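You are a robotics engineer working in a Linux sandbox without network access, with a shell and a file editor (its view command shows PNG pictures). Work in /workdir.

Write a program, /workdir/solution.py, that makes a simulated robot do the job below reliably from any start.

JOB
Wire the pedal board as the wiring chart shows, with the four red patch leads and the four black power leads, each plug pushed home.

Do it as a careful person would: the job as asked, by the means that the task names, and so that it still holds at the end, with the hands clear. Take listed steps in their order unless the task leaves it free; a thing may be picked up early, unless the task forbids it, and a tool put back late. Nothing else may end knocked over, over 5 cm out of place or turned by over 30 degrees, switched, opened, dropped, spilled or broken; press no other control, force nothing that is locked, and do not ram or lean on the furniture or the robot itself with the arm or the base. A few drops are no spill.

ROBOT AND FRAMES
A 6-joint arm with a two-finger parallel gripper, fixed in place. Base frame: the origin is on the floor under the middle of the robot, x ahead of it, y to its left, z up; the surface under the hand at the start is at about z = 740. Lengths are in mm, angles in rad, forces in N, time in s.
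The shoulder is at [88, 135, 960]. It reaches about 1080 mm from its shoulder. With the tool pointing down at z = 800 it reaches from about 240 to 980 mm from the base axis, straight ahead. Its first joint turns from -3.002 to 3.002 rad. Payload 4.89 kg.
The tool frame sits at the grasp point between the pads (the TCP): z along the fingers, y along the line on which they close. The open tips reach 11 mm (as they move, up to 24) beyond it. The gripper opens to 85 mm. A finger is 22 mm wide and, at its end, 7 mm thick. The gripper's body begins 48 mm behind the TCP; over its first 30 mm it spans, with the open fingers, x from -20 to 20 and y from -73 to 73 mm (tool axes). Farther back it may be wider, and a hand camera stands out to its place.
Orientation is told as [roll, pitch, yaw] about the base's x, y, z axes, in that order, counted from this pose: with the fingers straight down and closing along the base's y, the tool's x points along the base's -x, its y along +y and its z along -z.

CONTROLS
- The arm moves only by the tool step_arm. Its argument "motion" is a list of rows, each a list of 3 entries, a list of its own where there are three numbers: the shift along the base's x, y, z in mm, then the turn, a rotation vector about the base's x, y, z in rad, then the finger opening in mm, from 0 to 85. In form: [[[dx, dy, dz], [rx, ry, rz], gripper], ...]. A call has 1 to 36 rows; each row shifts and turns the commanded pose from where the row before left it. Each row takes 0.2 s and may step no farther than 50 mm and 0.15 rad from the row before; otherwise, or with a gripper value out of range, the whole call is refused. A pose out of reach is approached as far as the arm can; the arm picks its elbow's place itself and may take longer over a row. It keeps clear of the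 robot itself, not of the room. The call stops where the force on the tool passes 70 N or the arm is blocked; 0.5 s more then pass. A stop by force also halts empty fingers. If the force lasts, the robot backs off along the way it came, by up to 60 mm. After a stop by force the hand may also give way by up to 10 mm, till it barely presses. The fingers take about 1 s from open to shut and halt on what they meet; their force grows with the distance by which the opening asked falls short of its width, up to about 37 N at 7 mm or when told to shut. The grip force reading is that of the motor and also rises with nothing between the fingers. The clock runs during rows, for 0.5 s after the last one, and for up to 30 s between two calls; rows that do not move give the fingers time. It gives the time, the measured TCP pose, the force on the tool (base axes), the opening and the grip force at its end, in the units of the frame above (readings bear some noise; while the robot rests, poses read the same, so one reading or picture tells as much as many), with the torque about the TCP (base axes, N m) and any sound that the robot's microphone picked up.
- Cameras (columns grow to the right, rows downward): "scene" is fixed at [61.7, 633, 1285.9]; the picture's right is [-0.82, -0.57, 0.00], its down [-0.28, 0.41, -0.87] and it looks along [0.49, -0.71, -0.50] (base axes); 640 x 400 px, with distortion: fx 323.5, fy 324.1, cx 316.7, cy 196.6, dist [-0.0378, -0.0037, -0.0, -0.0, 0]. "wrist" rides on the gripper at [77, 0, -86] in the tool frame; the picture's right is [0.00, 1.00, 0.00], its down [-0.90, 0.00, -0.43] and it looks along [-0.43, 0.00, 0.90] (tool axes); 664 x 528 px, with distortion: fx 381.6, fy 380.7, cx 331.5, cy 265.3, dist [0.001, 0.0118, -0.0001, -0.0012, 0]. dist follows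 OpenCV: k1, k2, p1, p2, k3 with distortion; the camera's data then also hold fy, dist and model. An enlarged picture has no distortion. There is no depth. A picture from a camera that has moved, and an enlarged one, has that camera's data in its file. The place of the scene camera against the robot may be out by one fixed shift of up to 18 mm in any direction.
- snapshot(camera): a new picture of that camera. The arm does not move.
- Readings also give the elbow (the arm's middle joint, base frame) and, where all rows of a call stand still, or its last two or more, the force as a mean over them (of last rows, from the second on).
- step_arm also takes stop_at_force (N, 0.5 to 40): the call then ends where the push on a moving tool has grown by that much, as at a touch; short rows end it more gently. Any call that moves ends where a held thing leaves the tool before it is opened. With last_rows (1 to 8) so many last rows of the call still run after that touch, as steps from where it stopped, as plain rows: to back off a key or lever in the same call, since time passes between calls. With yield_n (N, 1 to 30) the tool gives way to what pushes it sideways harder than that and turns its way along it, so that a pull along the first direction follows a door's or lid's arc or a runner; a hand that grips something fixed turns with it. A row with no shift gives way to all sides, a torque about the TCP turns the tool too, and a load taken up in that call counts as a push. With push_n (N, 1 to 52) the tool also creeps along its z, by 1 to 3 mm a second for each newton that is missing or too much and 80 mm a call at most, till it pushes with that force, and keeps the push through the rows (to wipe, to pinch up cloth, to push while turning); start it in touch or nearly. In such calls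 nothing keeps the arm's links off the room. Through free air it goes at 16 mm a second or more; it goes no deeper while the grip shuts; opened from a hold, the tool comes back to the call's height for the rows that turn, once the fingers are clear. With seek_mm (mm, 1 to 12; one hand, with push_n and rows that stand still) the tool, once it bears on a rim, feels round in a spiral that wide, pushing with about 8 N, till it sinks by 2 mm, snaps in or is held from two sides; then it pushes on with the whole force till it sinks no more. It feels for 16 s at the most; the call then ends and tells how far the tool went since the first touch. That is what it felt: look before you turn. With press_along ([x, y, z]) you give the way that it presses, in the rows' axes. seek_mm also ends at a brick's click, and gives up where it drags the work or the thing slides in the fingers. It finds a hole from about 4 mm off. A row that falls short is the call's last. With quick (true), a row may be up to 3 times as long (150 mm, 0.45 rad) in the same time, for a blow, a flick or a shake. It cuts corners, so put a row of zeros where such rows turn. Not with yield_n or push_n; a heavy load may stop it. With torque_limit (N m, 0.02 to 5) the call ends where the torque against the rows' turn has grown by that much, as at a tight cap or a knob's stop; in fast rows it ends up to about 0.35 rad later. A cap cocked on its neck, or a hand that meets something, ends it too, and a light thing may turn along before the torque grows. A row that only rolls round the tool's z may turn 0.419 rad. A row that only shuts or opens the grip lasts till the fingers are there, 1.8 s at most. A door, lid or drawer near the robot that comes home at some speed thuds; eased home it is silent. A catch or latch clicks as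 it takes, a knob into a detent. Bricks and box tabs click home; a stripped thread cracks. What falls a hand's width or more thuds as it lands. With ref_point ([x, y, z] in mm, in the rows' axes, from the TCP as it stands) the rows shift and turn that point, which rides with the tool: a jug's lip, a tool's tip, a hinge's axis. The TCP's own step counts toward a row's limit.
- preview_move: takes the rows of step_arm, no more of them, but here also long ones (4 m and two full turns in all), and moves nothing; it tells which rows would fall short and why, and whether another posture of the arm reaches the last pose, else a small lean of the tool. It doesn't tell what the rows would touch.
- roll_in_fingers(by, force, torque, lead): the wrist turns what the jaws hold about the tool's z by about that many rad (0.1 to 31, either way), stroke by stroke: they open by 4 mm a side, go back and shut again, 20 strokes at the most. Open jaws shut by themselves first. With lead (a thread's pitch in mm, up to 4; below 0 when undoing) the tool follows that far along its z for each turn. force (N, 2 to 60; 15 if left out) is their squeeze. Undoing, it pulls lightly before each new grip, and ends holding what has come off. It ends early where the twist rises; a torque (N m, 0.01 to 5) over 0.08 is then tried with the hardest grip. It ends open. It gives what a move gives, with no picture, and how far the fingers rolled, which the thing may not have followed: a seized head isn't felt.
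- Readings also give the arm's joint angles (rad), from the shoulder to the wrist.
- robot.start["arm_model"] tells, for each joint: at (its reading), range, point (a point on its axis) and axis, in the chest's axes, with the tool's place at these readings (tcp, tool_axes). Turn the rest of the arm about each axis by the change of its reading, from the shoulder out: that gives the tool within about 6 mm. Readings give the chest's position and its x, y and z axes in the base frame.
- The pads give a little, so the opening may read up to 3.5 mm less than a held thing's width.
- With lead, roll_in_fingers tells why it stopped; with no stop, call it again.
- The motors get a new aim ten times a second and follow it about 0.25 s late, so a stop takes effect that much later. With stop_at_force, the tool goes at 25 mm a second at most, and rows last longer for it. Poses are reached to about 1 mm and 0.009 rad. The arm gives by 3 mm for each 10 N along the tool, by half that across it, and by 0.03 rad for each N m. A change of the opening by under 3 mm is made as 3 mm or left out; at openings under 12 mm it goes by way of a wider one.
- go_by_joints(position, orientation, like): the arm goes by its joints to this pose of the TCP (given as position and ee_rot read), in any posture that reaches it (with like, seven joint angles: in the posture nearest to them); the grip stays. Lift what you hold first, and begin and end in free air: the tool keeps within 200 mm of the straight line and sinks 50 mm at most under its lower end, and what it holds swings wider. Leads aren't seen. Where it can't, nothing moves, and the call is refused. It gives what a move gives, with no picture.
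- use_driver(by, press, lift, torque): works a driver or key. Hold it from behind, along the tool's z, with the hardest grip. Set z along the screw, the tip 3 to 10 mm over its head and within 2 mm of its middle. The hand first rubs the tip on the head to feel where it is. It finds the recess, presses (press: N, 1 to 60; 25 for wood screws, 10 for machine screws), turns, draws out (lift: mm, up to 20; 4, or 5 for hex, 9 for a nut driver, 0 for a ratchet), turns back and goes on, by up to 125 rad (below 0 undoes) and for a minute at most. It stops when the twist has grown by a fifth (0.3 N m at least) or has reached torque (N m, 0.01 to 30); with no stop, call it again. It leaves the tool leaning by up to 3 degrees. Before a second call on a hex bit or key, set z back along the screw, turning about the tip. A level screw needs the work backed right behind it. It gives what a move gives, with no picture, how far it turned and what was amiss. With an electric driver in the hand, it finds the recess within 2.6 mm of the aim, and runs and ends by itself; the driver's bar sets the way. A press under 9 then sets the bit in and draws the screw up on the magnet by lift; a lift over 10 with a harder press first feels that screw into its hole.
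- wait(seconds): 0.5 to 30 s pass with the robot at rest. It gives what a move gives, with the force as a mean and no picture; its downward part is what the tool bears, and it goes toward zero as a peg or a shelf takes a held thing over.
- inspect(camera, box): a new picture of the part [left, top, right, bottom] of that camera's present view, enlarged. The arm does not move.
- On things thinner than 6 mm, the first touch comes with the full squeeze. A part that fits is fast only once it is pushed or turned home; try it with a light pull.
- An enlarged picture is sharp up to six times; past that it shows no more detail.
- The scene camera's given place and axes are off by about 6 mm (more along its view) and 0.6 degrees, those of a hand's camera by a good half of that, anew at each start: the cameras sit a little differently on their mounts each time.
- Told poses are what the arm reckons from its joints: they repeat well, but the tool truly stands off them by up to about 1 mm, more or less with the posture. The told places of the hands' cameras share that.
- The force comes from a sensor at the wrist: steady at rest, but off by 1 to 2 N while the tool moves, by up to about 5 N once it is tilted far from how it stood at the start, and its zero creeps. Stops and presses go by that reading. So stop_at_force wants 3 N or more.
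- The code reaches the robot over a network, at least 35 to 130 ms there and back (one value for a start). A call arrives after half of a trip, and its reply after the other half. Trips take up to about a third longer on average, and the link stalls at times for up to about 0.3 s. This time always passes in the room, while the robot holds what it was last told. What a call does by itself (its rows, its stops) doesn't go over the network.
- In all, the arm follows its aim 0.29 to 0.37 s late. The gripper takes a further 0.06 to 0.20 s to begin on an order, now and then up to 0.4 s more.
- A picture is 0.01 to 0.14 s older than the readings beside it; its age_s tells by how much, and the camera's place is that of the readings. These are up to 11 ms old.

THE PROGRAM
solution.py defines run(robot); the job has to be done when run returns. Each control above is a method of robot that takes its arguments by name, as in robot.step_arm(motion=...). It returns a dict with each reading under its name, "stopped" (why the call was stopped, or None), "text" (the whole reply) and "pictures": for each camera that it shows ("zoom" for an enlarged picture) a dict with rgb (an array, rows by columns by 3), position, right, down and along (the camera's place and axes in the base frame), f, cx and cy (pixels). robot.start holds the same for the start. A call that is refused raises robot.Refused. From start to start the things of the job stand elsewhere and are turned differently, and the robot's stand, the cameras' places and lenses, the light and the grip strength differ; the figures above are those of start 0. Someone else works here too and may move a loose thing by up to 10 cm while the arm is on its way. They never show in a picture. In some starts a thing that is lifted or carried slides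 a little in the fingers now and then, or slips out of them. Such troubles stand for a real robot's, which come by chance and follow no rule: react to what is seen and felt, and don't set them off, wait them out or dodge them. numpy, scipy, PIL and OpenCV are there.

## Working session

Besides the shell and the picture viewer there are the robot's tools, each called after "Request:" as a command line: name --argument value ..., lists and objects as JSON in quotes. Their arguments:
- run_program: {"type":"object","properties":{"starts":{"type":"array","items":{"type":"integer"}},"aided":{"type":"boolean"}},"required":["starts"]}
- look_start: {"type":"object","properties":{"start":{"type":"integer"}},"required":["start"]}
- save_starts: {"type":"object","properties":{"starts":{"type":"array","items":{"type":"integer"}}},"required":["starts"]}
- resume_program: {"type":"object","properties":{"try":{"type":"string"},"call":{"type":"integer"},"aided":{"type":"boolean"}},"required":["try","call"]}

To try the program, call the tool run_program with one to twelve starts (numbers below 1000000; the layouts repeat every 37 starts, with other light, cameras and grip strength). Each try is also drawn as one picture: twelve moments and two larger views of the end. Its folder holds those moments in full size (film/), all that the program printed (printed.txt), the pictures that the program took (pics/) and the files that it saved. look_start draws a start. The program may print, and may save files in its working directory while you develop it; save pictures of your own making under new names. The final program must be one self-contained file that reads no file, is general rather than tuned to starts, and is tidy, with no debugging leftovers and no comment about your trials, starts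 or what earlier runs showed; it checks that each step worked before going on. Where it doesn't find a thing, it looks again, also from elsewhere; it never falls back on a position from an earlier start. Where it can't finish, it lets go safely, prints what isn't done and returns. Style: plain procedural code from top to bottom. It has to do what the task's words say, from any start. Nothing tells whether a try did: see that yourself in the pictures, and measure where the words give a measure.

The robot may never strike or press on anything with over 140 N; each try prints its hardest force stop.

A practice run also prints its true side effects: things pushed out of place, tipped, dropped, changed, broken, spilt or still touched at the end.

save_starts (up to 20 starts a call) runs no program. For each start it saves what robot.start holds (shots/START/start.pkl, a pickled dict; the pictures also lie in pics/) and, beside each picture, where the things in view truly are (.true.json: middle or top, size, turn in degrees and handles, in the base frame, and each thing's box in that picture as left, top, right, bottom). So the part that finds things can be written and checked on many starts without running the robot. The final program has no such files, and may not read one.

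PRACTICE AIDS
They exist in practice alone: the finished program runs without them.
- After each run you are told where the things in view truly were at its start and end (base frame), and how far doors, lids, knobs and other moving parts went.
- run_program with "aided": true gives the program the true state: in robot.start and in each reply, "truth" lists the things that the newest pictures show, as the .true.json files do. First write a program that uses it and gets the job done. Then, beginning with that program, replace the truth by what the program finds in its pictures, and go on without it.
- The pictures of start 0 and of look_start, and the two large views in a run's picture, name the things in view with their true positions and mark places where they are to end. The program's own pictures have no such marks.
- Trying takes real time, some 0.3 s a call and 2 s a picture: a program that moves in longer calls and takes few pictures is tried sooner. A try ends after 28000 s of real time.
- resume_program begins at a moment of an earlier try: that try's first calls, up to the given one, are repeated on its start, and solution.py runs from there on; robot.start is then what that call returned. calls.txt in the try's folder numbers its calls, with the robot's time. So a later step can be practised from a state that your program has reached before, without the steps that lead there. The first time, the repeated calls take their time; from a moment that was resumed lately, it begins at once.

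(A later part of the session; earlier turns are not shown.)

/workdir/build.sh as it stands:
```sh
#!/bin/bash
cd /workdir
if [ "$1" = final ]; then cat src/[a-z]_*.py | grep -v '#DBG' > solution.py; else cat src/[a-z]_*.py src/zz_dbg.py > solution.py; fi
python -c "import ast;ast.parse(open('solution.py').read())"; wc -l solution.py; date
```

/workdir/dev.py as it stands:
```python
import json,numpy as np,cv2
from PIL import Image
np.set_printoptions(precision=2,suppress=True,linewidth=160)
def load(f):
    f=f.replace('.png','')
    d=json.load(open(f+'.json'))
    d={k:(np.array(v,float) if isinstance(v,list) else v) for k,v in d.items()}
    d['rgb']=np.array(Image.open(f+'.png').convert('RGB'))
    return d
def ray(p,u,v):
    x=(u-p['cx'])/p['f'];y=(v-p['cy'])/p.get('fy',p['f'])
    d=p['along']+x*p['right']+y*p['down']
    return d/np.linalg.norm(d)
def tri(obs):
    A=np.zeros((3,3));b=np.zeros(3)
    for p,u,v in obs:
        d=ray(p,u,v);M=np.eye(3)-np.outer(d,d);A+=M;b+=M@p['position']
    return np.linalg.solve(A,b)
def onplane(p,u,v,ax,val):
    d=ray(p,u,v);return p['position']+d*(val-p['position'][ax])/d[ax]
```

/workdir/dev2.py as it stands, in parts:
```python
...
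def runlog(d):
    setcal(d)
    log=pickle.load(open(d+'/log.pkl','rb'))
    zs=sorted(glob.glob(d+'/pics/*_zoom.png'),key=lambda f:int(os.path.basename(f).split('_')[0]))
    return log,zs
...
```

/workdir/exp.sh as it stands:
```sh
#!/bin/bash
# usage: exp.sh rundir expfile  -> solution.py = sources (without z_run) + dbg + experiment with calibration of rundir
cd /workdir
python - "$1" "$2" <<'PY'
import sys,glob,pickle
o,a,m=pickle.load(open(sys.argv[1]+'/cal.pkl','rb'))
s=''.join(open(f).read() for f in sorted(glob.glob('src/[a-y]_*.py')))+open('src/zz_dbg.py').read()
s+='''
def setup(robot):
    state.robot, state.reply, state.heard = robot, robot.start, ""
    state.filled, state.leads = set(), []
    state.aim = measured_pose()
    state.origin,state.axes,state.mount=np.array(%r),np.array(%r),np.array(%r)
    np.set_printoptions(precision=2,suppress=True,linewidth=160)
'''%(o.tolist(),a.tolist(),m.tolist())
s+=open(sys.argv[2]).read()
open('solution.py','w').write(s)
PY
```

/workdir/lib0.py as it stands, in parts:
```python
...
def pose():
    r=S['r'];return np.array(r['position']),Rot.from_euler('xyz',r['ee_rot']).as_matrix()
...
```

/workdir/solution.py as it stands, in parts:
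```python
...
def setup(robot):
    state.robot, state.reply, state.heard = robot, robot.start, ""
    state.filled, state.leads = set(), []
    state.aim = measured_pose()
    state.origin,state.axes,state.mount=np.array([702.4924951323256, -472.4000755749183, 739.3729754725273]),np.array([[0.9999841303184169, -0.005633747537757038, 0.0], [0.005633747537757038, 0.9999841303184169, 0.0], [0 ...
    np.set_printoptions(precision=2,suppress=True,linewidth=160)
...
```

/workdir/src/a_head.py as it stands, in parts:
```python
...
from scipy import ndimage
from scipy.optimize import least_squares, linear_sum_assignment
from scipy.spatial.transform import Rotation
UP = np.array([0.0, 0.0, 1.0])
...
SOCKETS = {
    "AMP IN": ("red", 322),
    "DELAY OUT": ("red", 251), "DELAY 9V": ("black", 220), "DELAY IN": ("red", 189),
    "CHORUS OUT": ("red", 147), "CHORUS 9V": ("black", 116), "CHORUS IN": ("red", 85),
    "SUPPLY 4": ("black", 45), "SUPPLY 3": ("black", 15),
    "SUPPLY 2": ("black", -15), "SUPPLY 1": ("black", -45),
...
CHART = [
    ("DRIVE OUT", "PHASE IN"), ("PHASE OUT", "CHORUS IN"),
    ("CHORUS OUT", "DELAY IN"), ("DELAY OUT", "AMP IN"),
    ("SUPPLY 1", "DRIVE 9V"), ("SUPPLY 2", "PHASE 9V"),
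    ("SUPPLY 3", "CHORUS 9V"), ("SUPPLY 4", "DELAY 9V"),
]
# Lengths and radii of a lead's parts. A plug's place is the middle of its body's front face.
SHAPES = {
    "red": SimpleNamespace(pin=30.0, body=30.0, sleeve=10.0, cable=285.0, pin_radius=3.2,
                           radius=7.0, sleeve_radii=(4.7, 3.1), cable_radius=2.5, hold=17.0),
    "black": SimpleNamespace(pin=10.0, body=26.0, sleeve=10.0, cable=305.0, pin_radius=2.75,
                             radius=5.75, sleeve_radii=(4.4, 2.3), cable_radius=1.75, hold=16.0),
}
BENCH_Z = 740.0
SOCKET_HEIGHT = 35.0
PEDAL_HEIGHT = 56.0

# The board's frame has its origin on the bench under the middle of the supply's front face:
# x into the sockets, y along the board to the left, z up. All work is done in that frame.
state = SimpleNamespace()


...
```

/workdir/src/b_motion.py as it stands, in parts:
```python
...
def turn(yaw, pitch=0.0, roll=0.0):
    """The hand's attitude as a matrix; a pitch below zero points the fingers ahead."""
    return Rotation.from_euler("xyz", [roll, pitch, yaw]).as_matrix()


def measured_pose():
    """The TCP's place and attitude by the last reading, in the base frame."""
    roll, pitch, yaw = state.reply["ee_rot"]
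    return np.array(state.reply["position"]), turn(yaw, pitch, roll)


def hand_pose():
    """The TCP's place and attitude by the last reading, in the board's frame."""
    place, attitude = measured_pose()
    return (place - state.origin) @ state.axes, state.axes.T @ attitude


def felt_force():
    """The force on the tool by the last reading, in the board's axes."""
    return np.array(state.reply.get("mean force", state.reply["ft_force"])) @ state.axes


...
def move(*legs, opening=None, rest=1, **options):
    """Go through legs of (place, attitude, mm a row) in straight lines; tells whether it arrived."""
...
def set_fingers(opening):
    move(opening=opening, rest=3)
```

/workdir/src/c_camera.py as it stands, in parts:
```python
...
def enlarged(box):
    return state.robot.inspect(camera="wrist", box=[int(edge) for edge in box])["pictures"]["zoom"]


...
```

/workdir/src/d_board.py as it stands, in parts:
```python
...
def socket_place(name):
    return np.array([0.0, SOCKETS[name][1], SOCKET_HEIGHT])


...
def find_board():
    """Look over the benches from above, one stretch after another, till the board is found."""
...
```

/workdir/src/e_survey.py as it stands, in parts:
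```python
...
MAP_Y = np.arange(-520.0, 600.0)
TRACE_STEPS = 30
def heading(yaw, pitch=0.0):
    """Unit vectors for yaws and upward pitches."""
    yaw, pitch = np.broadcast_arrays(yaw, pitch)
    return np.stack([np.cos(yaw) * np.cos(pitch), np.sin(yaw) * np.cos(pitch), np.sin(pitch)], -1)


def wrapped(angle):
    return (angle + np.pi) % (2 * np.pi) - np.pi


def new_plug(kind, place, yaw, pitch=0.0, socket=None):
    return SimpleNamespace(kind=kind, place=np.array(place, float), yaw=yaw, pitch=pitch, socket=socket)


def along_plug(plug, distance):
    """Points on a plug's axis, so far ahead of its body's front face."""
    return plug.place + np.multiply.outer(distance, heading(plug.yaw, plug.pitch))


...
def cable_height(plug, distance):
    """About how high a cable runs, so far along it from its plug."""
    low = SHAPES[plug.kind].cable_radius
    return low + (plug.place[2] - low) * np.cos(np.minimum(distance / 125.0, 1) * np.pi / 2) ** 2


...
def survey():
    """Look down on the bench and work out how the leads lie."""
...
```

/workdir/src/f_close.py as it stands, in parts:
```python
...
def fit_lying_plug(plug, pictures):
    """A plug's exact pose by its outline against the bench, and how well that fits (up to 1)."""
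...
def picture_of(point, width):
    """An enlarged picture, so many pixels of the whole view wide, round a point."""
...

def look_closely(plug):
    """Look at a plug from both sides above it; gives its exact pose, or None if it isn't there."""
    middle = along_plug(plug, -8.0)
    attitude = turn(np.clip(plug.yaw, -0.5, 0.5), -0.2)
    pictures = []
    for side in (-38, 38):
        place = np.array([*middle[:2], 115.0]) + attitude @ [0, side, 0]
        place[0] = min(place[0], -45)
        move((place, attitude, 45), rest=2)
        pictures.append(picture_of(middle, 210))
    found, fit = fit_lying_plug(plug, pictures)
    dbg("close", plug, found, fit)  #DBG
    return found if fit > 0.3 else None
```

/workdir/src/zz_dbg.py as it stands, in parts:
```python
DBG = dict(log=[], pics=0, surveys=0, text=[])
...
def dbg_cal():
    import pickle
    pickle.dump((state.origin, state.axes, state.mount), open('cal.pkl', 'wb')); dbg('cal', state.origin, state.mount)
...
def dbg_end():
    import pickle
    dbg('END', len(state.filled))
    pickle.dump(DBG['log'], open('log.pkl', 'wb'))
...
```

View /tmp/m.png

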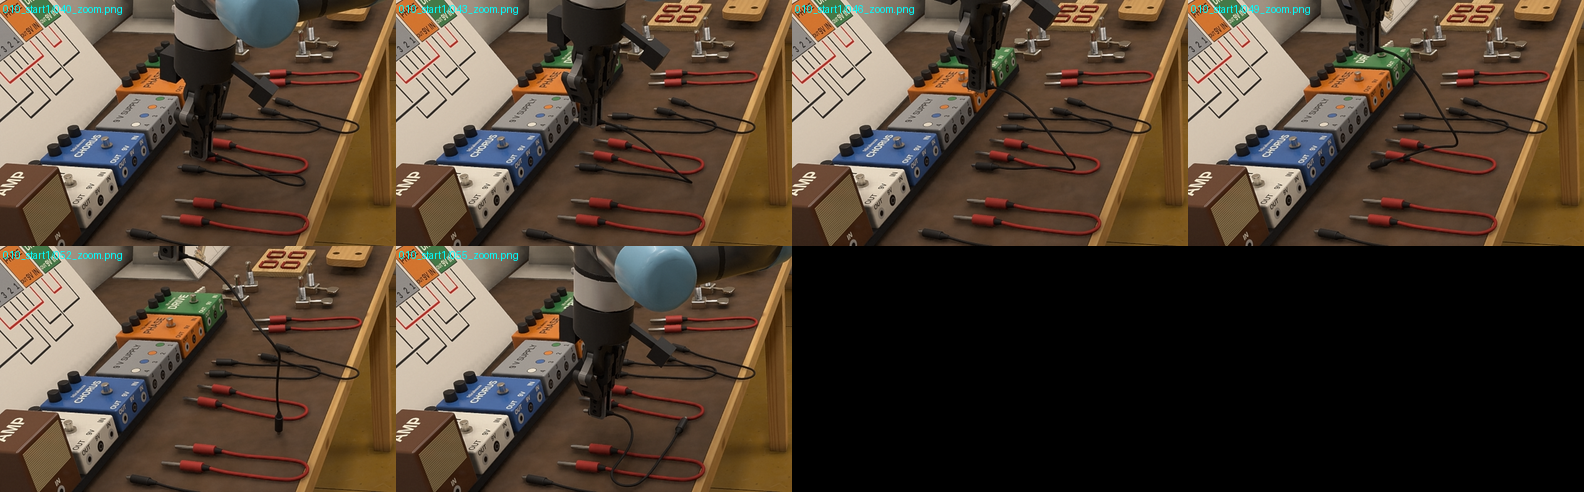

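```bash
cd /workdir && python - <<'EOF'
s=open('src/a_head.py').read()
s=s.replace("least_squares, linear_sum_assignment","least_squares")
s=s.replace('''# Lengths and radii of a lead's parts. A plug's place is the middle of its body's front face.
''','''MATES = dict(CHART + [link[::-1] for link in CHART])
# Lengths and radii of a lead's parts. A plug's place is the middle of its body's front face;
# the fingers hold it so far behind that, and lean back to keep the hand off the amp.
''')
s=s.replace('''    "red": SimpleNamespace(pin=30.0, body=30.0, sleeve=10.0, cable=285.0, pin_radius=3.2,
                           radius=7.0, sleeve_radii=(4.7, 3.1), cable_radius=2.5, hold=17.0),
    "black": SimpleNamespace(pin=10.0, body=26.0, sleeve=10.0, cable=305.0, pin_radius=2.75,
                             radius=5.75, sleeve_radii=(4.4, 2.3), cable_radius=1.75, hold=16.0),
''','''    "red": SimpleNamespace(pin=30.0, body=30.0, sleeve=10.0, cable=285.0, pin_radius=3.2, radius=7.0,
                           sleeve_radii=(4.7, 3.1), cable_radius=2.5, hold=17.0, lean=-0.22),
    "black": SimpleNamespace(pin=10.0, body=26.0, sleeve=10.0, cable=305.0, pin_radius=2.75, radius=5.75,
                             sleeve_radii=(4.4, 2.3), cable_radius=1.75, hold=16.0, lean=-0.14),
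''')
s=s.replace('''PEDAL_HEIGHT = 56.0
''','''PEDAL_HEIGHT = 56.0
CARRY_HEIGHT = 57.0
FINGER_REACH = 24.3     # from the TCP to the tips of nearly shut fingers
FINGER_HALF_WIDTH = 11.0
FINGER_PLAY = 2.5       # between an open finger and what it is about to grip
''')
open('src/a_head.py','w').write(s)

s=open('src/f_close.py').read()
i=s.index('def look_closely')
s=s[:i]+'''def look_closely(plug):
    """Look at a plug from both sides above it; gives its exact pose, or None if it isn't there."""
    middle = along_plug(plug, -8.0)
    yaw = np.clip(wrapped(2 * plug.yaw) / 2, -0.4, 0.4)
    pictures = []
    for roll in (0.42, -0.42):
        attitude = turn(yaw, 0, roll) @ turn(0, -0.15)
        place = middle + attitude @ [0, 0, 120]
        place[0] = min(place[0], -55)
        move((place, attitude, 45), opening=20, rest=2)
        pictures.append(picture_of(middle, 210))
    found, fit = fit_lying_plug(plug, pictures)
    dbg("close", plug, found, fit)  #DBG
    return found if fit > 0.38 else None


'''
open('src/f_close.py','w').write(s)
EOF
cat > src/g_room.py <<'EOF'
# ---------------------------------------------------------------- room for the fingers

# Corners of the gripper's body and of the camera, in the hand's axes from the TCP.
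HAND_CORNERS = np.array([(x, y * side, z) for side in (-1, 1) for x, y, z in (
    (11, 20, -24), (-11, 20, -24), (14, 36, 20), (-14, 36, 20), (20, 64, 50), (-20, 64, 50),
    (20, 64, 85), (-20, 64, 85), (37, 15, 90), (-100, 25, 70), (-55, 25, 70))])


def plug_balls(plug):
    """A plug as a row of balls: x, y, z and radius."""
    shape = SHAPES[plug.kind]
    along = np.arange(-shape.body - shape.sleeve + 2, shape.pin - 1, 3.0)
    on_body = (along < -3) & (along > 3 - shape.body)
    return np.column_stack([along_plug(plug, along), np.where(on_body, shape.radius, 3.5)])


def lead_balls(lead, without=None, skip=8):
    """A lead as balls, leaving out one of its plugs with so many points of the cable behind it."""
    first, last = (skip * (plug is without) for plug in lead.plugs)
    cable = lead.cable[first:len(lead.cable) - last]
    return np.concatenate([np.insert(cable, 3, SHAPES[lead.kind].cable_radius, axis=1)]
                          + [plug_balls(plug) for plug in lead.plugs if plug is not without])


def other_balls(plug, skip=8):
    return np.concatenate([lead_balls(lead, plug, skip) for lead in state.leads])


def lead_of(plug):
    return next(lead for lead in state.leads if any(plug is end for end in lead.plugs))


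def other_end(plug):
    return next(end for end in lead_of(plug).plugs if end is not plug)


def new_grasp(point, yaw, radius, lean, floor):
    """Fingers astride a point of a lead, with their tips so high over the bench."""
    attitude = turn(yaw, lean)
    height = floor + FINGER_REACH * np.cos(lean) + FINGER_HALF_WIDTH * abs(np.sin(lean))
    place = point + attitude[:, 2] * (height - point[2]) / attitude[2, 2]
    return SimpleNamespace(point=point, yaw=yaw, radius=radius, floor=floor, place=place, attitude=attitude)


def firm_grasp(plug, shift=0.0):
    """The deep grasp of a plug's body with which it can be pushed home."""
    shape = SHAPES[plug.kind]
    point = along_plug(plug, shift - shape.hold)
    return new_grasp(point, plug.yaw, shape.radius, shape.lean - plug.pitch, max(point[2] - 7.0, 0.8))


def crowding(grasp, balls):
    """How deep the balls reach into the room that a grasp needs; below zero, how far they keep off."""
    ahead, aside, _ = np.abs((balls[:, :3] - grasp.point) @ grasp.attitude).T
    top = balls[:, 2] + balls[:, 3]
    thickness = np.interp(top - grasp.floor, [10, 18], [7, 13])
    depth = balls[:, 3] + np.minimum(FINGER_HALF_WIDTH - ahead, grasp.radius + FINGER_PLAY + thickness - aside)
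    lies_across = (aside < grasp.radius) & (top > grasp.point[2] - grasp.radius + 1.5)
    return depth[lies_across | (top > grasp.floor)].max(initial=-30.0)


def meets_board(place, attitude):
    """Whether the hand would touch the pedals or the amp in a pose."""
    x, y, z = (place + HAND_CORNERS @ attitude.T).T
    return bool(np.any((x > -4) & (y > -310) & (y < 400) & (z < np.where(y > 245, 140, 78))))


def best_firm_grasp(plug, balls):
    """The firm grasp of a plug that has most room, and how crowded it is."""
    if abs(plug.yaw) > 1.6:
        return None, np.inf
    options = []
    for shift in (2, 0, -2, -4, -6, -8):
        grasp = firm_grasp(plug, shift)
        crowded = np.inf if meets_board(grasp.place, grasp.attitude) else crowding(grasp, balls)
        options.append((max(crowded, -3) + 0.3 * abs(shift), grasp, crowded))
    return min(options, key=lambda option: option[0])[1:]


def best_light_grasp(plug):
    """The grasp with most room by which a hemmed-in plug can be moved: on its pin, body or cable."""
    shape, lead = SHAPES[plug.kind], lead_of(plug)
    cable = lead.cable if plug is lead.plugs[0] else lead.cable[::-1]
    balls, yaw = other_balls(plug), wrapped(2 * plug.yaw) / 2
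    stations = [(along, shape.radius) for along in np.arange(-shape.body - 5, 6, 3.0)]
    stations += [(along, shape.pin_radius) for along in np.arange(14, shape.pin, 4.0)]
    options = []
    for (along, radius), floor in itertools.product(stations, (0.8, 3.8, 5.3)):
        point = along_plug(plug, along)
        if floor < point[2] - 1.2:
            grasp = new_grasp(point, yaw, radius, 0.0, max(floor, point[2] - 7.0))
            options.append((crowding(grasp, balls), 0.4 * floor + 0.06 * abs(along + shape.hold), grasp))
    for index in range(1, 22):
        dx, dy, _ = cable[index - 1] - cable[index + 1]
        grasp = new_grasp(cable[index], wrapped(2 * np.arctan2(dy, dx)) / 2, shape.cable_radius, 0.0, 0.0)
        options.append((crowding(grasp, other_balls(plug, index + 8)) + 2, 4 + 0.2 * index, grasp))
    costs = [max(crowded, -2) + 6 * (crowded > 0.5) + awkward + 99 * meets_board(grasp.place, grasp.attitude)
             + state.chance.uniform(0, 1.5 * state.setbacks) for crowded, awkward, grasp in options]
    return options[np.argmin(costs)][2]


def overlap(plug, balls):
    """For each ball of a plug, how deep other balls reach into it as seen from above."""
    own = plug_balls(plug)
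    return (own[:, 3:] + balls[:, 3] - np.linalg.norm(own[:, None, :2] - balls[:, :2], axis=2)).max(1)


def free_spot(plug, pull=None):
    """A clear place near by to lay a plug down; with pull, one that lies about that way."""
    shape, balls, partner = SHAPES[plug.kind], other_balls(plug), other_end(plug)
    middle = along_plug(plug, -shape.hold)
    balls = balls[np.argsort(np.linalg.norm(balls[:, :2] - middle[:2], axis=1))[:250]]
    eased = plug.yaw - np.clip(plug.yaw, -1.6, 1.6)
    yaws = [plug.yaw] if pull is not None else [eased - 0.35, eased, eased + 0.35]
    options = []
    for dx, dy, yaw in itertools.product(range(-100, 61, 10), range(-72, 73, 6), yaws):
        spot = new_plug(plug.kind, [middle[0] + dx, middle[1] + dy, shape.radius] + shape.hold * heading(yaw), yaw)
        x, y, _ = spot.place
        cost = (max(crowding(firm_grasp(spot), balls), -7 - state.setbacks) + 0.04 * np.hypot(dx, dy)
                + 2 * abs(yaw - plug.yaw) + max(x + shape.pin + 15, 0) + max(abs(y - 40) - 320, 0)
                + max(np.interp(y, MAP_Y, state.edge) + 90 - x, 0)
                + 0.2 * max(np.linalg.norm(spot.place - partner.place) - 170, 0))
        if pull is not None:
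            cost += max(30 - pull[:2] @ [dx, dy], 0) + 0.15 * abs(pull[:2] @ [dy, -dx])
        options.append((cost, spot))
    options.sort(key=lambda option: option[0])
    return min(options[:150], key=lambda option: option[0] + max(overlap(option[1], balls).max(), -2))[1]


EOF
cat > src/h_plan.py <<'EOF'
# ---------------------------------------------------------------- choosing what to do next

def wired_lead(link):
    """About how a lead will lie once it joins two sockets."""
    kind = SOCKETS[link[0]][0]
    shape = SHAPES[kind]
    plugs = [new_plug(kind, socket_place(name), 0.0, socket=name) for name in link]
    start, end = (along_plug(plug, -shape.body - shape.sleeve) for plug in plugs)
    share = np.linspace(0, 1, 4 * TRACE_STEPS + 1)
    depth = np.sqrt(shape.cable ** 2 - 1.35 * (end[1] - start[1]) ** 2) / 2 - 8
    x = start[0] - depth * 4 * share * (1 - share)
    y = start[1] + (end[1] - start[1]) * share ** 2 * (3 - 2 * share)
    z = cable_height(plugs[0], start[0] - x)
    return SimpleNamespace(kind=kind, plugs=plugs, cable=np.column_stack([x, y, z]))


def hindrance(plug, balls):
    """How much trouble things would give in picking a plug up: most of all those that hang over it."""
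    grasp = firm_grasp(plug)
    return (np.interp(crowding(grasp, balls), [-9, 1, 12], [0, 2, 3])
            + np.interp(crowding(grasp, balls[balls[:, 2] > 28]), [-6, 4], [0, 6]))


def plan_next_lead(leads, links):
    """The plug and socket to begin with, for the order that buries fewest waiting plugs under wired leads."""
    wired = [lead_balls(wired_lead(link)) for link in links]
    fixed = [lead_balls(lead) for lead in state.leads if any(plug.socket for plug in lead.plugs)]
    steps = []
    for (i, lead), (j, link) in itertools.product(enumerate(leads), enumerate(links)):
        if lead.kind != SOCKETS[link[0]][0]:
            continue
        ends = sorted(lead.plugs, key=lambda end: end.place[1])
        for plug, name, side in zip(ends, sorted(link, key=lambda name: SOCKETS[name][1]), (1, -1)):
            # The other plug trails along, and comes to lie a little behind and beside the first.
            trailing = new_plug(lead.kind, [-40, SOCKETS[name][1] + 42 * side, SHAPES[lead.kind].radius], 0.0)
            way = abs(plug.place[1] - SOCKETS[name][1])
            own = (way / 90) ** 2 + 3 * failures_at(plug) + hindrance(plug, lead_balls(lead, plug))
            own += sum(hindrance(plug, balls) + hindrance(trailing, balls) for balls in fixed)
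            by_leads = [0 if other is lead else hindrance(plug, lead_balls(other))
                        + hindrance(trailing, lead_balls(other)) for other in leads]
            by_links = [hindrance(plug, balls) + hindrance(trailing, balls) + 0.3 * hindrance(other_end(plug), balls)
                        for balls in wired]
            steps.append((i, j, plug, name, own, by_leads, by_links))
    plans = {(frozenset(), frozenset()): (0.0, None)}
    while True:
        longer = {}
        for (moved, made), (cost, first) in plans.items():
            for i, j, plug, name, own, by_leads, by_links in steps:
                if i not in moved and j not in made:
                    total = (cost + own + sum(by_leads) - sum(by_leads[k] for k in moved)
                             + sum(by_links[k] for k in made))
                    key = moved | {i}, made | {j}
                    if key not in longer or total < longer[key][0]:
                        longer[key] = total, first or (plug, name)
        if not longer:
            return min(plans.values(), key=lambda plan: plan[0])[1]
        plans = longer


def failures_at(plug):
    """How often it has gone wrong with a plug at this place."""
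    return sum(np.linalg.norm(plug.place[:2] - place[:2]) < 10 for place in state.failures)


def choose_job():
    """The loose plug to put in next and its socket, or None; a begun lead is finished first."""
    jobs = [(plug, MATES[partner.socket]) for lead in state.leads for plug, partner in (lead.plugs, lead.plugs[::-1])
            if partner.socket and not plug.socket and MATES[partner.socket] not in state.filled]
    if all(failures_at(plug) > 1 for plug, _ in jobs):
        leads = [lead for lead in state.leads if not any(plug.socket for plug in lead.plugs)]
        jobs.append(plan_next_lead(leads, [link for link in CHART if state.filled.isdisjoint(link)]))
    return min(filter(None, jobs), key=lambda job: failures_at(job[0]), default=None)


EOF
cat > src/i_hand.py <<'EOF'
# ---------------------------------------------------------------- handling a plug

def shift_hand(shift, pace, **options):
    """Move the hand's aim by a shift without turning it; tells whether it arrived."""
    place, attitude = (state.aim[0] - state.origin) @ state.axes, state.axes.T @ state.aim[1]
    return move((place + shift, attitude, pace), **options)


def let_go(radius):
    """Open the fingers a little and draw them up out of the leads."""
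    set_fingers(max(2 * radius, state.reply["width"]) + 2 * FINGER_PLAY)
    place, attitude = hand_pose()
    rise = max(105 - place[2], 15)
    move((place + 14 * attitude[:, 2], attitude, 7), (place + rise * attitude[:, 2], attitude, 25), rest=0)


def grip(grasp):
    """Come down astride a lead and shut the fingers; tells whether they hold just what was meant."""
    way_up = grasp.attitude[:, 2]
    opening = max(2 * (grasp.radius + FINGER_PLAY), 13)
    move((grasp.place + 65 * way_up, grasp.attitude, 45), opening=opening, rest=0)
    move((grasp.place + 8 * way_up, grasp.attitude, 5), (grasp.place, grasp.attitude, 2), stop_at_force=4)
    short = hand_pose()[0][2] - grasp.place[2]
    dbg("down", hand_pose()[0] - grasp.place, felt_force(), state.reply["stopped"] is not None)  #DBG
    if short < max(0.5 * (grasp.point[2] - grasp.floor), 1.2):
        set_fingers(0)
        dbg("grip", state.reply["width"], state.reply["grip_force"], felt_force())  #DBG
        if abs(state.reply["width"] - 2 * grasp.radius) < 1.3:
            return True
    let_go(grasp.radius)
    return False


def in_hand(plug):
    """A gripped plug's place and axes in the hand's frame; the fingers have centred it."""
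    place, attitude = hand_pose()
    axis = heading(plug.yaw, plug.pitch) @ attitude
    return ((plug.place - place) @ attitude * [1, 0, 1],
            turn(0 if axis[0] > 0 else np.pi, -np.arcsin(axis[2])))


def hand_for(held, place, yaw=0.0):
    """The hand's place and attitude that put a held plug level at a place."""
    attitude = turn(yaw) @ held[1].T
    return place - attitude @ held[0], attitude


def carry(plug, held, place, yaw=0.0):
    """Draw a gripped plug out from under what lies over it and bring it to a place; tells whether it got there."""
    shape, balls = SHAPES[plug.kind], other_balls(plug)
    start, attitude = hand_pose()
    axis = heading(plug.yaw)
    ahead, aside, _ = ((balls[:, :3] - plug.place) @ turn(plug.yaw)).T
    over = (np.abs(aside) < shape.radius + balls[:, 3]) & (ahead > (start - plug.place) @ axis) & (ahead < shape.pin + 8)
    back = max((shape.pin + 5 + balls[:, 3] - ahead)[over].max(initial=0), along_plug(plug, shape.pin)[0] + 9)
    clear = start - back * axis + UP
    end, facing = hand_for(held, place, yaw)
    width = state.reply["width"]
    arrived = move((clear, attitude, 5), ([*clear[:2], max(end[2], clear[2])], attitude, 10), (end, facing, 15),
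                   stop_at_force=4.5)
    dbg("carried", back, arrived, state.reply["width"], felt_force(), state.reply["stopped"])  #DBG
    return arrived and state.reply["width"] > width - 1.5


def lay_down(plug, held, spot):
    """Set a held plug down on a spot of the bench and let it go."""
    place, attitude = hand_for(held, spot.place, spot.yaw)
    move(([*place[:2], max(hand_pose()[0][2], place[2])], attitude, 15), (place + 0.7 * UP, attitude, 5),
         stop_at_force=4)
    let_go(SHAPES[plug.kind].radius)


def move_aside(plug):
    """Take a hemmed-in plug wherever it can be got at, and lay it down in the clear."""
    shape, grasp = SHAPES[plug.kind], best_light_grasp(plug)
    by_cable = grasp.radius == shape.cable_radius
    pull = grasp.point - along_plug(plug, -shape.hold)
    spot = free_spot(plug, pull / np.linalg.norm(pull) if by_cable else None)
    dbg("aside", plug, grasp.point, grasp.radius, grasp.floor, spot)  #DBG
    if not grip(grasp):
        return
    if by_cable:
        shift_hand([*(spot.place - plug.place)[:2], 4], 10, stop_at_force=4)
    else:
        balls, held = other_balls(plug), in_hand(plug)
        way = np.linspace(plug_balls(plug), plug_balls(spot), 12).reshape(-1, 1, 4)
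        near = np.linalg.norm(way[..., :2] - balls[:, :2], axis=2).min(0) < 22
        height = min(balls[near, 2:].sum(1).max(initial=0) + shape.radius + 3, CARRY_HEIGHT)
        if carry(plug, held, np.r_[spot.place[:2], height], spot.yaw):
            return lay_down(plug, held, spot)
    let_go(grasp.radius)


def push_home(held, name):
    """Push a held plug that hangs before its socket into it; tells whether its pin went in."""
    shape = SHAPES[SOCKETS[name][0]]
    home, attitude = hand_for(held, socket_place(name))
    state.heard = ""
    move((home - [shape.pin + 4, 0, 0], attitude, 8), stop_at_force=5)
    dbg("before", hand_pose()[0] - home, felt_force(), state.reply["stopped"] is not None)  #DBG
    if not move((home - [shape.pin - 4, 0, 0], attitude, 1.5), stop_at_force=5):
        dbg("rim", hand_pose()[0] - home, felt_force())  #DBG
        if hand_pose()[0][0] < home[0] - shape.pin + 3:
            move(rest=3, push_n=16, seek_mm=5, press_along=state.axes[:, 0].tolist())
            state.aim = measured_pose()
            dbg("seek", hand_pose()[0] - home, felt_force(), state.heard, state.reply["stopped"])  #DBG
            if hand_pose()[0][0] < home[0] - shape.pin + 4:
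                return False
            home[1:] = hand_pose()[0][1:]
    for force in (18, 18, 22, 26):
        if "snap" in state.heard:
            break
        move((home + [force / 2.7, 0, 0], attitude, 2), rest=3, stop_at_force=force)
        dbg("push", name, hand_pose()[0] - home, felt_force(), state.reply["torque"], state.heard, state.reply["stopped"] is not None)  #DBG
    return hand_pose()[0][0] > home[0] - 0.5 * shape.pin


def plug_in(plug, name):
    """Put a loose plug into a socket, or failing that make it easier to get at; tells whether it is in."""
    shape, found = SHAPES[plug.kind], look_closely(plug)
    if found is None:
        return False
    plug.place, plug.yaw, plug.pitch = found.place, wrapped(found.yaw), found.pitch
    grasp, crowded = best_firm_grasp(plug, other_balls(plug))
    dbg("crowded", crowded)  #DBG
    if crowded > min(1 + state.setbacks, 5) or failures_at(plug) % 2:
        move_aside(plug)
        return False
    if not grip(grasp):
        return False
    held = in_hand(plug)
    enlarged([245, 280, 425, 423]); dbg("held0", plug.kind, hand_pose(), held)  #DBG
    if not carry(plug, held, np.array([-shape.pin - 6, SOCKETS[name][1], CARRY_HEIGHT])):
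        let_go(shape.radius)
        return False
    enlarged([245, 280, 425, 423]); dbg("held1", plug.kind, hand_pose(), held)  #DBG
    if not push_home(held, name):
        move((*hand_for(held, socket_place(name) - [shape.pin + 10, 0, 0]), 5))
        plug.place, plug.yaw, plug.pitch = np.array([-shape.pin - 10, SOCKETS[name][1], CARRY_HEIGHT]), 0.0, 0.0
        move((*hand_for(held, plug.place), 10))
        lay_down(plug, held, free_spot(plug))
        return False
    state.filled.add(name)
    move((*hand_pose(), 5))
    let_go(shape.radius)
    return True


EOF
cat > src/z_run.py <<'EOF'
# ---------------------------------------------------------------- the job

def wire_board():
    for _ in range(34):
        survey()
        job = choose_job()
        if job is None or state.setbacks > 7:
            break
        plug, name = job
        dbg("JOB", plug, name)  #DBG
        place = plug.place
        if plug_in(plug, name):
            state.setbacks = 0
        else:
            state.setbacks += 1
            state.failures.append(place)


def run(robot):
    state.robot, state.reply, state.heard, state.opening = robot, robot.start, "", 85.0
    state.filled, state.leads, state.failures, state.setbacks = set(), [], [], 0
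    state.chance = np.random.default_rng(0)
    state.aim = measured_pose()
    find_board()
    dbg_cal()  #DBG
    wire_board()
    dbg_end()  #DBG
EOF
cat > /tmp/t.py <<'EOF'
exec(open('/workdir/dev2.py').read())
def dbg(*a):pass
state.failures=[];state.setbacks=0;state.chance=np.random.default_rng(0)
for d in ('runs/008_start0','runs/008_start1','runs/008_start4'):
    log,zs=runlog(d)
    S=[e[-1] for e in log if e[1]=='SURVEY']
    state.leads=S[0].leads;state.filled=S[0].filled;state.edge=S[0].edge
    t=time.time();j=choose_job();print(j[0].place,j[1],time.time()-t)
    t=time.time();g=best_light_grasp(j[0]);print(g.point,g.floor,time.time()-t)
    t=time.time();g=free_spot(j[0]);print(g.place,g.yaw,time.time()-t)
    for l in S[-1].leads:
        if all(p.socket for p in l.plugs):
            w=wired_lead([p.socket for p in l.plugs])
            print([p.socket for p in l.plugs],np.linalg.norm(l.cable[::5,None,:2]-w.cable[:,:2],axis=2).min(1).round(),np.linalg.norm(np.diff(w.cable,axis=0),axis=1).sum())
EOF
python /tmp/t.py; ./build.sh
```

```text
[-82.55 120.91   5.75] CHORUS 9V 0.3967897891998291
[-98.24 117.82   5.75] 0.8 0.009548425674438477
[-83.21 123.31   5.75] 0.35 0.08289384841918945
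['CHORUS 9V', 'SUPPLY 3'] [ 0.  1.  2.  2.  1.  4.  1.  5. 11. 11.  8.  3.  0.] 314.6043762147467
['PHASE 9V', 'SUPPLY 2'] [0. 2. 3. 3. 2. 2. 1. 2. 7. 7. 5. 1. 0.] 314.6043762147467
[-42.42 -94.52   5.75] PHASE 9V 0.3825948238372803
[-58.39 -95.48   5.75] 0.8 0.009448766708374023
[-42.39 -95.48   5.75] 0.0 0.0848546028137207
[-55.91 139.1    5.75] CHORUS 9V 0.3985714912414551
[-71.59 142.3    5.75] 0.8 0.0103912353515625
[-56.56 136.81   5.75] -0.35 0.08937859535217285
1012 solution.py
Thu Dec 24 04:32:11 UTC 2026
```

Request:
run_program --starts '[0,1,2,4]' --aided true

```text
start 0: the program ran to its end; ended at 717 s after 372 calls; force stops 0; side effects: none; picture: runs/012_start0/film.png
truly, at the start (base frame, mm): red patch lead middle [440.0, -735.0, 743.0]; red patch plug middle [542.0, -754.0, 747.0], turned -89.0 degrees; red patch plug middle [541.0, -712.0, 747.0], turned -89.0 degrees; black power lead middle [515.0, -656.0, 742.0]; black power lead middle [521.0, -579.0, 742.0]; black power plug middle [620.0, -588.0, 746.0], turned -83.0 degrees; red patch lead middle [475.0, -483.0, 743.0]; red patch plug middle [577.0, -497.0, 747.0], turned -86.0 degrees; red patch plug middle [575.0, -455.0, 747.0], turned -86.0 degrees; black power lead middle [502.0, -411.0, 742.0]; black power plug middle [601.0, -418.0, 746.0], turned -82.0 degrees; black power plug middle [595.0, -376.0, 746.0], turned -82.0 degrees; red patch lead middle [520.0, -304.0, 743.0]; red patch plug middle [619.0, -336.0, 747.0], turned -96.0 degrees; red patch plug middle [623.0, -294.0, 747.0], turned -96.0 degrees; black power lead middle [499.0, -220.0, 742.0]
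truly, at the end (base frame, mm): red patch lead middle [440.0, -735.0, 743.0]; red patch plug middle [542.0, -754.0, 747.0], turned -89.0 degrees; red patch plug middle [541.0, -712.0, 747.0], turned -89.0 degrees; black power lead middle [515.0, -656.0, 742.0]; black power plug middle [612.0, -673.0, 746.0], turned -88.0 degrees; black power plug middle [611.0, -631.0, 746.0], turned -88.0 degrees; black power lead middle [577.0, -561.0, 758.0]; black power plug middle [668.0, -614.0, 775.0], turned -93.0 degrees; black power plug middle [672.0, -513.0, 775.0], turned -92.0 degrees; red patch lead middle [591.0, -495.0, 764.0]; red patch plug middle [677.0, -583.0, 775.0], turned -93.0 degrees; red patch plug middle [685.0, -413.0, 775.0], turned -92.0 degrees; black power lead middle [583.0, -435.0, 759.0]; black power plug middle [673.0, -483.0, 775.0], turned -91.0 degrees; black power plug middle [678.0, -382.0, 775.0], turned -92.0 degrees; red patch lead middle [588.0, -327.0, 764.0]

start 1: the program ran to its end; ended at 199 s after 111 calls; force stops 0; side effects: none; picture: runs/012_start1/film.png
truly, at the start (base frame, mm): red patch lead middle [525.0, -763.0, 743.0]; red patch plug middle [629.0, -762.0, 747.0], turned -78.0 degrees; red patch plug middle [620.0, -721.0, 747.0], turned -78.0 degrees; black power lead middle [499.0, -590.0, 743.0]; black power plug middle [580.0, -648.0, 746.0], turned -114.0 degrees; black power plug middle [595.0, -609.0, 746.0], turned -112.0 degrees; black power lead middle [567.0, -569.0, 742.0]; black power plug middle [665.0, -586.0, 746.0], turned -87.0 degrees; black power plug middle [662.0, -544.0, 746.0], turned -87.0 degrees; red patch lead middle [552.0, -450.0, 743.0]; red patch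 plug middle [646.0, -492.0, 747.0], turned -102.0 degrees; red patch plug middle [655.0, -451.0, 747.0], turned -102.0 degrees; black power lead middle [572.0, -385.0, 742.0]; black power plug middle [667.0, -413.0, 746.0], turned -95.0 degrees; black power plug middle [670.0, -372.0, 746.0], turned -95.0 degrees; red patch lead middle [517.0, -293.0, 743.0]
truly, at the end (base frame, mm): red patch lead middle [525.0, -763.0, 743.0]; red patch plug middle [629.0, -762.0, 747.0], turned -78.0 degrees; red patch plug middle [620.0, -721.0, 747.0], turned -78.0 degrees; black power lead middle [499.0, -590.0, 743.0]; black power plug middle [580.0, -648.0, 746.0], turned -114.0 degrees; black power plug middle [595.0, -609.0, 746.0], turned -112.0 degrees; black power lead middle [567.0, -569.0, 742.0]; black power plug middle [665.0, -586.0, 746.0], turned -87.0 degrees; black power plug middle [662.0, -544.0, 746.0], turned -87.0 degrees; red patch lead middle [552.0, -450.0, 743.0]; red patch plug middle [646.0, -492.0, 747.0], turned -102.0 degrees; red patch plug middle [655.0, -451.0, 747.0], turned -102.0 degrees; black power lead middle [572.0, -385.0, 742.0]; black power plug middle [667.0, -413.0, 746.0], turned -95.0 degrees; black power plug middle [670.0, -372.0, 746.0], turned -95.0 degrees; red patch lead middle [517.0, -293.0, 743.0]

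start 2: the program ran to its end; ended at 206 s after 111 calls; force stops 0; side effects: none; picture: runs/012_start2/film.png
truly, at the start (base frame, mm): red patch lead middle [566.0, -719.0, 743.0]; red patch plug middle [669.0, -732.0, 747.0], turned -86.0 degrees; red patch plug middle [666.0, -691.0, 747.0], turned -86.0 degrees; black power lead middle [524.0, -631.0, 742.0]; black power plug middle [619.0, -657.0, 746.0], turned -93.0 degrees; black power plug middle [621.0, -615.0, 746.0], turned -93.0 degrees; black power lead middle [593.0, -587.0, 742.0]; black power plug middle [691.0, -611.0, 746.0], turned -85.0 degrees; black power plug middle [687.0, -569.0, 746.0], turned -85.0 degrees; red patch lead middle [544.0, -453.0, 743.0]; red patch plug middle [639.0, -495.0, 747.0], turned -102.0 degrees; red patch plug middle [648.0, -454.0, 747.0], turned -102.0 degrees; black power lead middle [565.0, -389.0, 742.0]; black power plug middle [662.0, -410.0, 746.0], turned -90.0 degrees; black power plug middle [662.0, -368.0, 746.0], turned -90.0 degrees; red patch lead middle [522.0, -319.0, 743.0]
truly, at the end (base frame, mm): red patch lead middle [566.0, -719.0, 743.0]; red patch plug middle [669.0, -732.0, 747.0], turned -86.0 degrees; red patch plug middle [666.0, -691.0, 747.0], turned -86.0 degrees; black power lead middle [524.0, -631.0, 742.0]; black power plug middle [619.0, -657.0, 746.0], turned -93.0 degrees; black power plug middle [621.0, -615.0, 746.0], turned -93.0 degrees; black power lead middle [593.0, -587.0, 742.0]; black power plug middle [691.0, -611.0, 746.0], turned -85.0 degrees; black power plug middle [687.0, -569.0, 746.0], turned -85.0 degrees; red patch lead middle [544.0, -453.0, 743.0]; red patch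 plug middle [639.0, -495.0, 747.0], turned -102.0 degrees; red patch plug middle [648.0, -454.0, 747.0], turned -102.0 degrees; black power lead middle [565.0, -389.0, 742.0]; black power plug middle [662.0, -410.0, 746.0], turned -90.0 degrees; black power plug middle [662.0, -368.0, 746.0], turned -90.0 degrees; red patch lead middle [522.0, -319.0, 743.0]

start 4: the program ran to its end; ended at 206 s after 111 calls; force stops 0; side effects: none; picture: runs/012_start4/film.png
truly, at the start (base frame, mm): red patch lead middle [481.0, -790.0, 743.0]; red patch plug middle [581.0, -762.0, 747.0], turned -63.0 degrees; red patch plug middle [562.0, -725.0, 747.0], turned -63.0 degrees; black power lead middle [423.0, -575.0, 742.0]; black power plug middle [519.0, -600.0, 746.0], turned -92.0 degrees; black power plug middle [521.0, -558.0, 746.0], turned -92.0 degrees; black power lead middle [562.0, -625.0, 742.0]; black power plug middle [661.0, -627.0, 746.0], turned -79.0 degrees; black power plug middle [653.0, -586.0, 746.0], turned -79.0 degrees; red patch lead middle [504.0, -471.0, 743.0]; red patch plug middle [605.0, -490.0, 747.0], turned -89.0 degrees; red patch plug middle [605.0, -449.0, 747.0], turned -89.0 degrees; black power lead middle [533.0, -331.0, 742.0]; black power plug middle [623.0, -373.0, 746.0], turned -102.0 degrees; black power plug middle [632.0, -332.0, 746.0], turned -102.0 degrees; red patch lead middle [453.0, -309.0, 745.0]
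truly, at the end (base frame, mm): red patch lead middle [481.0, -790.0, 743.0]; red patch plug middle [581.0, -762.0, 747.0], turned -63.0 degrees; red patch plug middle [562.0, -725.0, 747.0], turned -63.0 degrees; black power lead middle [423.0, -575.0, 742.0]; black power plug middle [519.0, -600.0, 746.0], turned -92.0 degrees; black power plug middle [521.0, -558.0, 746.0], turned -92.0 degrees; black power lead middle [562.0, -625.0, 742.0]; black power plug middle [661.0, -627.0, 746.0], turned -79.0 degrees; black power plug middle [653.0, -586.0, 746.0], turned -79.0 degrees; red patch lead middle [504.0, -471.0, 743.0]; red patch plug middle [605.0, -490.0, 747.0], turned -89.0 degrees; red patch plug middle [605.0, -449.0, 747.0], turned -89.0 degrees; black power lead middle [533.0, -331.0, 742.0]; black power plug middle [623.0, -373.0, 746.0], turned -102.0 degrees; black power plug middle [632.0, -332.0, 746.0], turned -102.0 degrees; red patch lead middle [453.0, -309.0, 745.0]
```

```bash
cd /workdir; sed -n 2,9p runs/012_start1/log.txt | cut -c1-170; grep -h down runs/012_start{2,4}/log.txt | head -8; grep -v -e held -e SURVEY runs/012_start0/log.txt | head -50 | cut -c1-170
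```

```text
   30 p2 SURVEY 0 8 (3 3 3 3 6 7 9 10) .
   30 p2 JOB <black [-42.6 -94.5   5.8] y0.06 p0.00 > PHASE 9V
   38 p4 close <black [-42.6 -94.5   5.8] y0.06 p0.00 > <black [-42.6 -93.3   5.3] y0.10 p-0.05 > 0.49
   38 p4 crowded -19.50
   45 p4 down [-5.45 17.33 26.6 ] [ 0.11 -0.6  -0.2 ] False
   52 p6 SURVEY 1 8 (3 3 3 3 8 7 10 9) .
   52 p6 JOB <black [-41.8 119.7   5.8] y-0.03 p0.00 > CHORUS 9V
   59 p8 close <black [-41.8 119.7   5.8] y-0.03 p0.00 > <black [-43.3 119.2   7.1] y-0.05 p-0.01 > 0.64
   42 p4 down [-20.15  71.8   98.6 ] [ 0.7  0.6 -0.7] False
   65 p8 down [-20.15  71.35  98.11] [-0.3  0.6  0. ] False
   88 p12 down [-20.36  71.55  98.39] [ 0.1  0.6 -0.5] False
  110 p16 down [-20.42  71.46  98.47] [0.61 1.1  0.  ] False
  132 p20 down [-20.31  71.69  98.92] [ 0.5  0.7 -0.2] False
  154 p24 down [-19.75  71.8   98.49] [0.5 0.1 0.3] False
  175 p28 down [-19.67  71.96  97.89] [ 0.4 -0.  -0.6] False
  197 p32 down [-20.5   71.86  98.81] [ 0.1  0.3 -0.6] False
   24 p0 cal [ 686.44 -497.8   740.56] [-1.33  0.59 -5.09  0.   -0.   -0.  ]
   31 p2 JOB <black [-81.6 121.1   5.8] y0.19 p0.00 > CHORUS 9V
   38 p4 close <black [-81.6 121.1   5.8] y0.19 p0.00 > <black [-82.8 120.7   6. ] y0.19 p-0.01 > 0.75
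   38 p4 crowded -12.42
   44 p4 down [0.05 0.08 0.2 ] [0.46 1.02 1.  ] False
   46 p4 grip 11.60 36.70 [0.25 1.02 0.97]
   52 p5 carried 0.00 True 11.60 [-0.02  0.4  -0.4 ] None
   54 p6 before [-14.43  -0.16   0.47] [-0.53  0.68 -0.2 ] False
   58 p6 push CHORUS 9V [ 1.19 -0.32  0.57] [-17.25   0.52   2.7 ] (0.04 0.20 0.07) snap False
   66 p8 JOB <black [-44.7  53.4   5.8] y-0.33 p0.00 > SUPPLY 3
   72 p10 close <black [-44.7  53.4   5.8] y-0.33 p0.00 > <black [-44.9  53.1   6.6] y-0.32 p-0.00 > 0.77
   72 p10 crowded -2.27
   78 p10 down [ 0.62 -0.14  0.26] [-0.22  0.49  0.2 ] False
   80 p10 grip 11.60 36.60 [-0.42  0.31  0.31]
   86 p11 carried 0.00 True 11.60 [-0.24  1.09  0.  ] None
   88 p12 before [-13.93  -0.     0.23] [-0.35  1.29  0.3 ] False
   89 p12 rim [-8.41 -0.28  0.83] [-1.23  0.75 -0.5 ]
  100 p14 JOB <red [-67.3 160.    7. ] y-0.05 p0.00 > CHORUS OUT
  108 p16 close <red [-67.3 160.    7. ] y-0.05 p0.00 > <red [-67.5 159.2   6.5] y-0.06 p-0.01 > 0.76
  108 p16 crowded -16.61
  113 p16 down [ 0.58  0.07 -0.22] [0.46 1.02 0.1 ] False
  115 p16 grip 13.90 36.90 [0.32 0.98 0.19]
  120 p17 carried 0.00 True 13.90 [-0.64  1.07  0.5 ] None
  122 p18 before [-33.46  -0.1   -0.63] [-0.32  0.39 -0.1 ] False
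  128 p18 push CHORUS OUT [ 1.99 -0.45 -0.13] [-17.43   0.21   2.42] (-0.18 0.17 -0.03) snap False
  136 p20 JOB <red [-24.4 223.9   7. ] y0.36 p0.00 > DELAY IN
  142 p22 close <red [-24.4 223.9   7. ] y0.36 p0.00 > <red [-25.5 223.6   6.7] y0.34 p-0.03 > 0.68
  142 p22 crowded -18.79
  148 p22 down [ 0.04 -0.17 -0.43] [-0.33  0.69  0.5 ] False
  150 p22 grip 13.90 37.00 [-0.31  0.74  0.32]
  155 p23 carried 11.82 True 13.90 [ 0.16  0.91 -1.  ] None
  157 p24 before [-34.06  -0.21  -0.06] [0.26 1.01 0.1 ] False
  162 p24 push DELAY IN [-9.23 -0.4  -0.36] [ 1.95  1.38 -0.5 ] (-0.09 0.23 -0.07)  True
  163 p24 push DELAY IN [-7.73 -0.43 -0.66] [ 1.79  0.37 -1.2 ] (-0.13 0.15 0.00)  True
  166 p24 push DELAY IN [ 1.76 -0.05 -0.26] [-16.68   0.23   1.68] (-0.07 0.26 0.02) snap False
  174 p26 JOB <black [-48.8 -89.6   5.8] y0.15 p0.00 > PHASE 9V
  181 p28 close <black [-48.8 -89.6   5.8] y0.15 p0.00 > <black [-49.4 -89.    5.2] y0.20 p-0.03 > 0.60
  181 p28 crowded -18.92
  187 p28 down [-0.59  0.17  0.55] [-0.11  0.3   0.7 ] False
  189 p28 grip 11.60 37.10 [-0.2   0.66  0.56]
  194 p29 carried 0.00 True 11.60 [-0.46  1.48  0.5 ] None
  196 p30 before [-14.69   0.1    0.84] [0.16 1.01 0.1 ] False
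  201 p30 push PHASE 9V [ 1.15 -0.45  0.14] [-11.89  -0.38  -1.17] (-0.04 0.14 0.01) snap False
  208 p32 JOB <black [-49.4 -38.9   5.8] y0.40 p0.00 > SUPPLY 2
  215 p34 close <black [-49.4 -38.9   5.8] y0.40 p0.00 > <black [-49.8 -38.7   5.9] y0.41 p-0.00 > 0.72
  215 p34 crowded -29.01
  222 p34 down [-0.66  0.78  0.95] [-0.01  0.2   0.6 ] False
  223 p34 grip 11.60 36.80 [-0.17  0.28  0.68]
  228 p35 carried 0.00 True 11.60 [-0.6  -0.12 -0.3 ] None
  230 p36 before [-14.68   0.5    0.4 ] [-0.53  0.78  0.6 ] False
```

```bash
cd /workdir && cat > /tmp/e1.py <<'EOF'
def run(robot):
    setup(robot); state.opening=85.0
    middle=np.array([-63,139,6.])
    for roll in (0.42, -0.42, 0):
        attitude = turn(-0.2, 0, roll) @ turn(0, -0.15)
        place = middle + attitude @ [0, 0, 120]
        move((place, attitude, 45), opening=20, rest=2)
        print(hand_pose()[0]-place); print('\n'.join(l for l in state.reply['text'].split('\n') if not l.startswith(('chest','elbow','ft_','torque','grip','width')))); print([k for k in state.reply])
EOF
./exp.sh runs/012_start4 /tmp/e1.py
```

```text
(no output)
```

Request:
resume_program --try "012_start4" --call 23 --aided true

```text
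start 4: the program ran to its end; ended at 36 s after 3 calls; force stops 0; side effects: none; picture: runs/013_start4/film.png
truly, at the start (base frame, mm): red patch lead middle [481.0, -790.0, 743.0]; red patch plug middle [581.0, -762.0, 747.0], turned -63.0 degrees; red patch plug middle [562.0, -725.0, 747.0], turned -63.0 degrees; black power lead middle [423.0, -575.0, 742.0]; black power plug middle [519.0, -600.0, 746.0], turned -92.0 degrees; black power plug middle [521.0, -558.0, 746.0], turned -92.0 degrees; black power lead middle [562.0, -625.0, 742.0]; black power plug middle [661.0, -627.0, 746.0], turned -79.0 degrees; black power plug middle [653.0, -586.0, 746.0], turned -79.0 degrees; red patch lead middle [504.0, -471.0, 743.0]; red patch plug middle [605.0, -490.0, 747.0], turned -89.0 degrees; red patch plug middle [605.0, -449.0, 747.0], turned -89.0 degrees; black power lead middle [533.0, -331.0, 742.0]; black power plug middle [623.0, -373.0, 746.0], turned -102.0 degrees; black power plug middle [632.0, -332.0, 746.0], turned -102.0 degrees; red patch lead middle [453.0, -309.0, 745.0]
truly, at the end (base frame, mm): red patch lead middle [481.0, -790.0, 743.0]; red patch plug middle [581.0, -762.0, 747.0], turned -63.0 degrees; red patch plug middle [562.0, -725.0, 747.0], turned -63.0 degrees; black power lead middle [423.0, -575.0, 742.0]; black power plug middle [519.0, -600.0, 746.0], turned -92.0 degrees; black power plug middle [521.0, -558.0, 746.0], turned -92.0 degrees; black power lead middle [562.0, -625.0, 742.0]; black power plug middle [661.0, -627.0, 746.0], turned -79.0 degrees; black power plug middle [653.0, -586.0, 746.0], turned -79.0 degrees; red patch lead middle [504.0, -471.0, 743.0]; red patch plug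 middle [605.0, -490.0, 747.0], turned -89.0 degrees; red patch plug middle [605.0, -449.0, 747.0], turned -89.0 degrees; black power lead middle [533.0, -331.0, 742.0]; black power plug middle [623.0, -373.0, 746.0], turned -102.0 degrees; black power plug middle [632.0, -332.0, 746.0], turned -102.0 degrees; red patch lead middle [453.0, -309.0, 745.0]
[-0.73 -0.19 -0.36]
time: 31.3
position: [611.3, -377.9, 853.4]
ee_rot: [0.424, -0.138, -0.26]
mean force: [-0.27, 1.58, 0.4]
joint angles: [-0.953, 0.611, 0.0, 1.55, 1.977, 1.162, -0.761]
joints allow a turn about the tool's z of: [3.665, -2.269]
['stopped', 'text', 'time', 'position', 'ee_rot', 'ft_force', 'mean force', 'torque', 'width', 'grip_force', 'joint angles', 'elbow', "joints allow a turn about the tool's z of", 'chest position', 'chest axes', 'truth', 'pictures']
[-0.18 -0.12 -0.06]
time: 33.7
position: [630.6, -282.9, 853.7]
ee_rot: [-0.428, -0.135, -0.136]
mean force: [0.47, -0.9, 1.19]
joint angles: [-0.545, 0.508, 0.0, 1.89, 2.697, 1.908, -0.431]
joints allow a turn about the tool's z of: [3.491, -2.618]
['stopped', 'text', 'time', 'position', 'ee_rot', 'ft_force', 'mean force', 'torque', 'width', 'grip_force', 'joint angles', 'elbow', "joints allow a turn about the tool's z of", 'chest position', 'chest axes', 'truth', 'pictures']
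[-0.5   0.24  0.43]
time: 35.6
position: [620.9, -330.0, 864.5]
ee_rot: [0.002, -0.152, -0.199]
mean force: [0.31, 0.98, 1.25]
joint angles: [-0.771, 0.482, 0.0, 1.766, 2.377, 1.487, -0.567]
joints allow a turn about the tool's z of: [3.491, -2.443]
['stopped', 'text', 'time', 'position', 'ee_rot', 'ft_force', 'mean force', 'torque', 'width', 'grip_force', 'joint angles', 'elbow', "joints allow a turn about the tool's z of", 'chest position', 'chest axes', 'truth', 'pictures']
```

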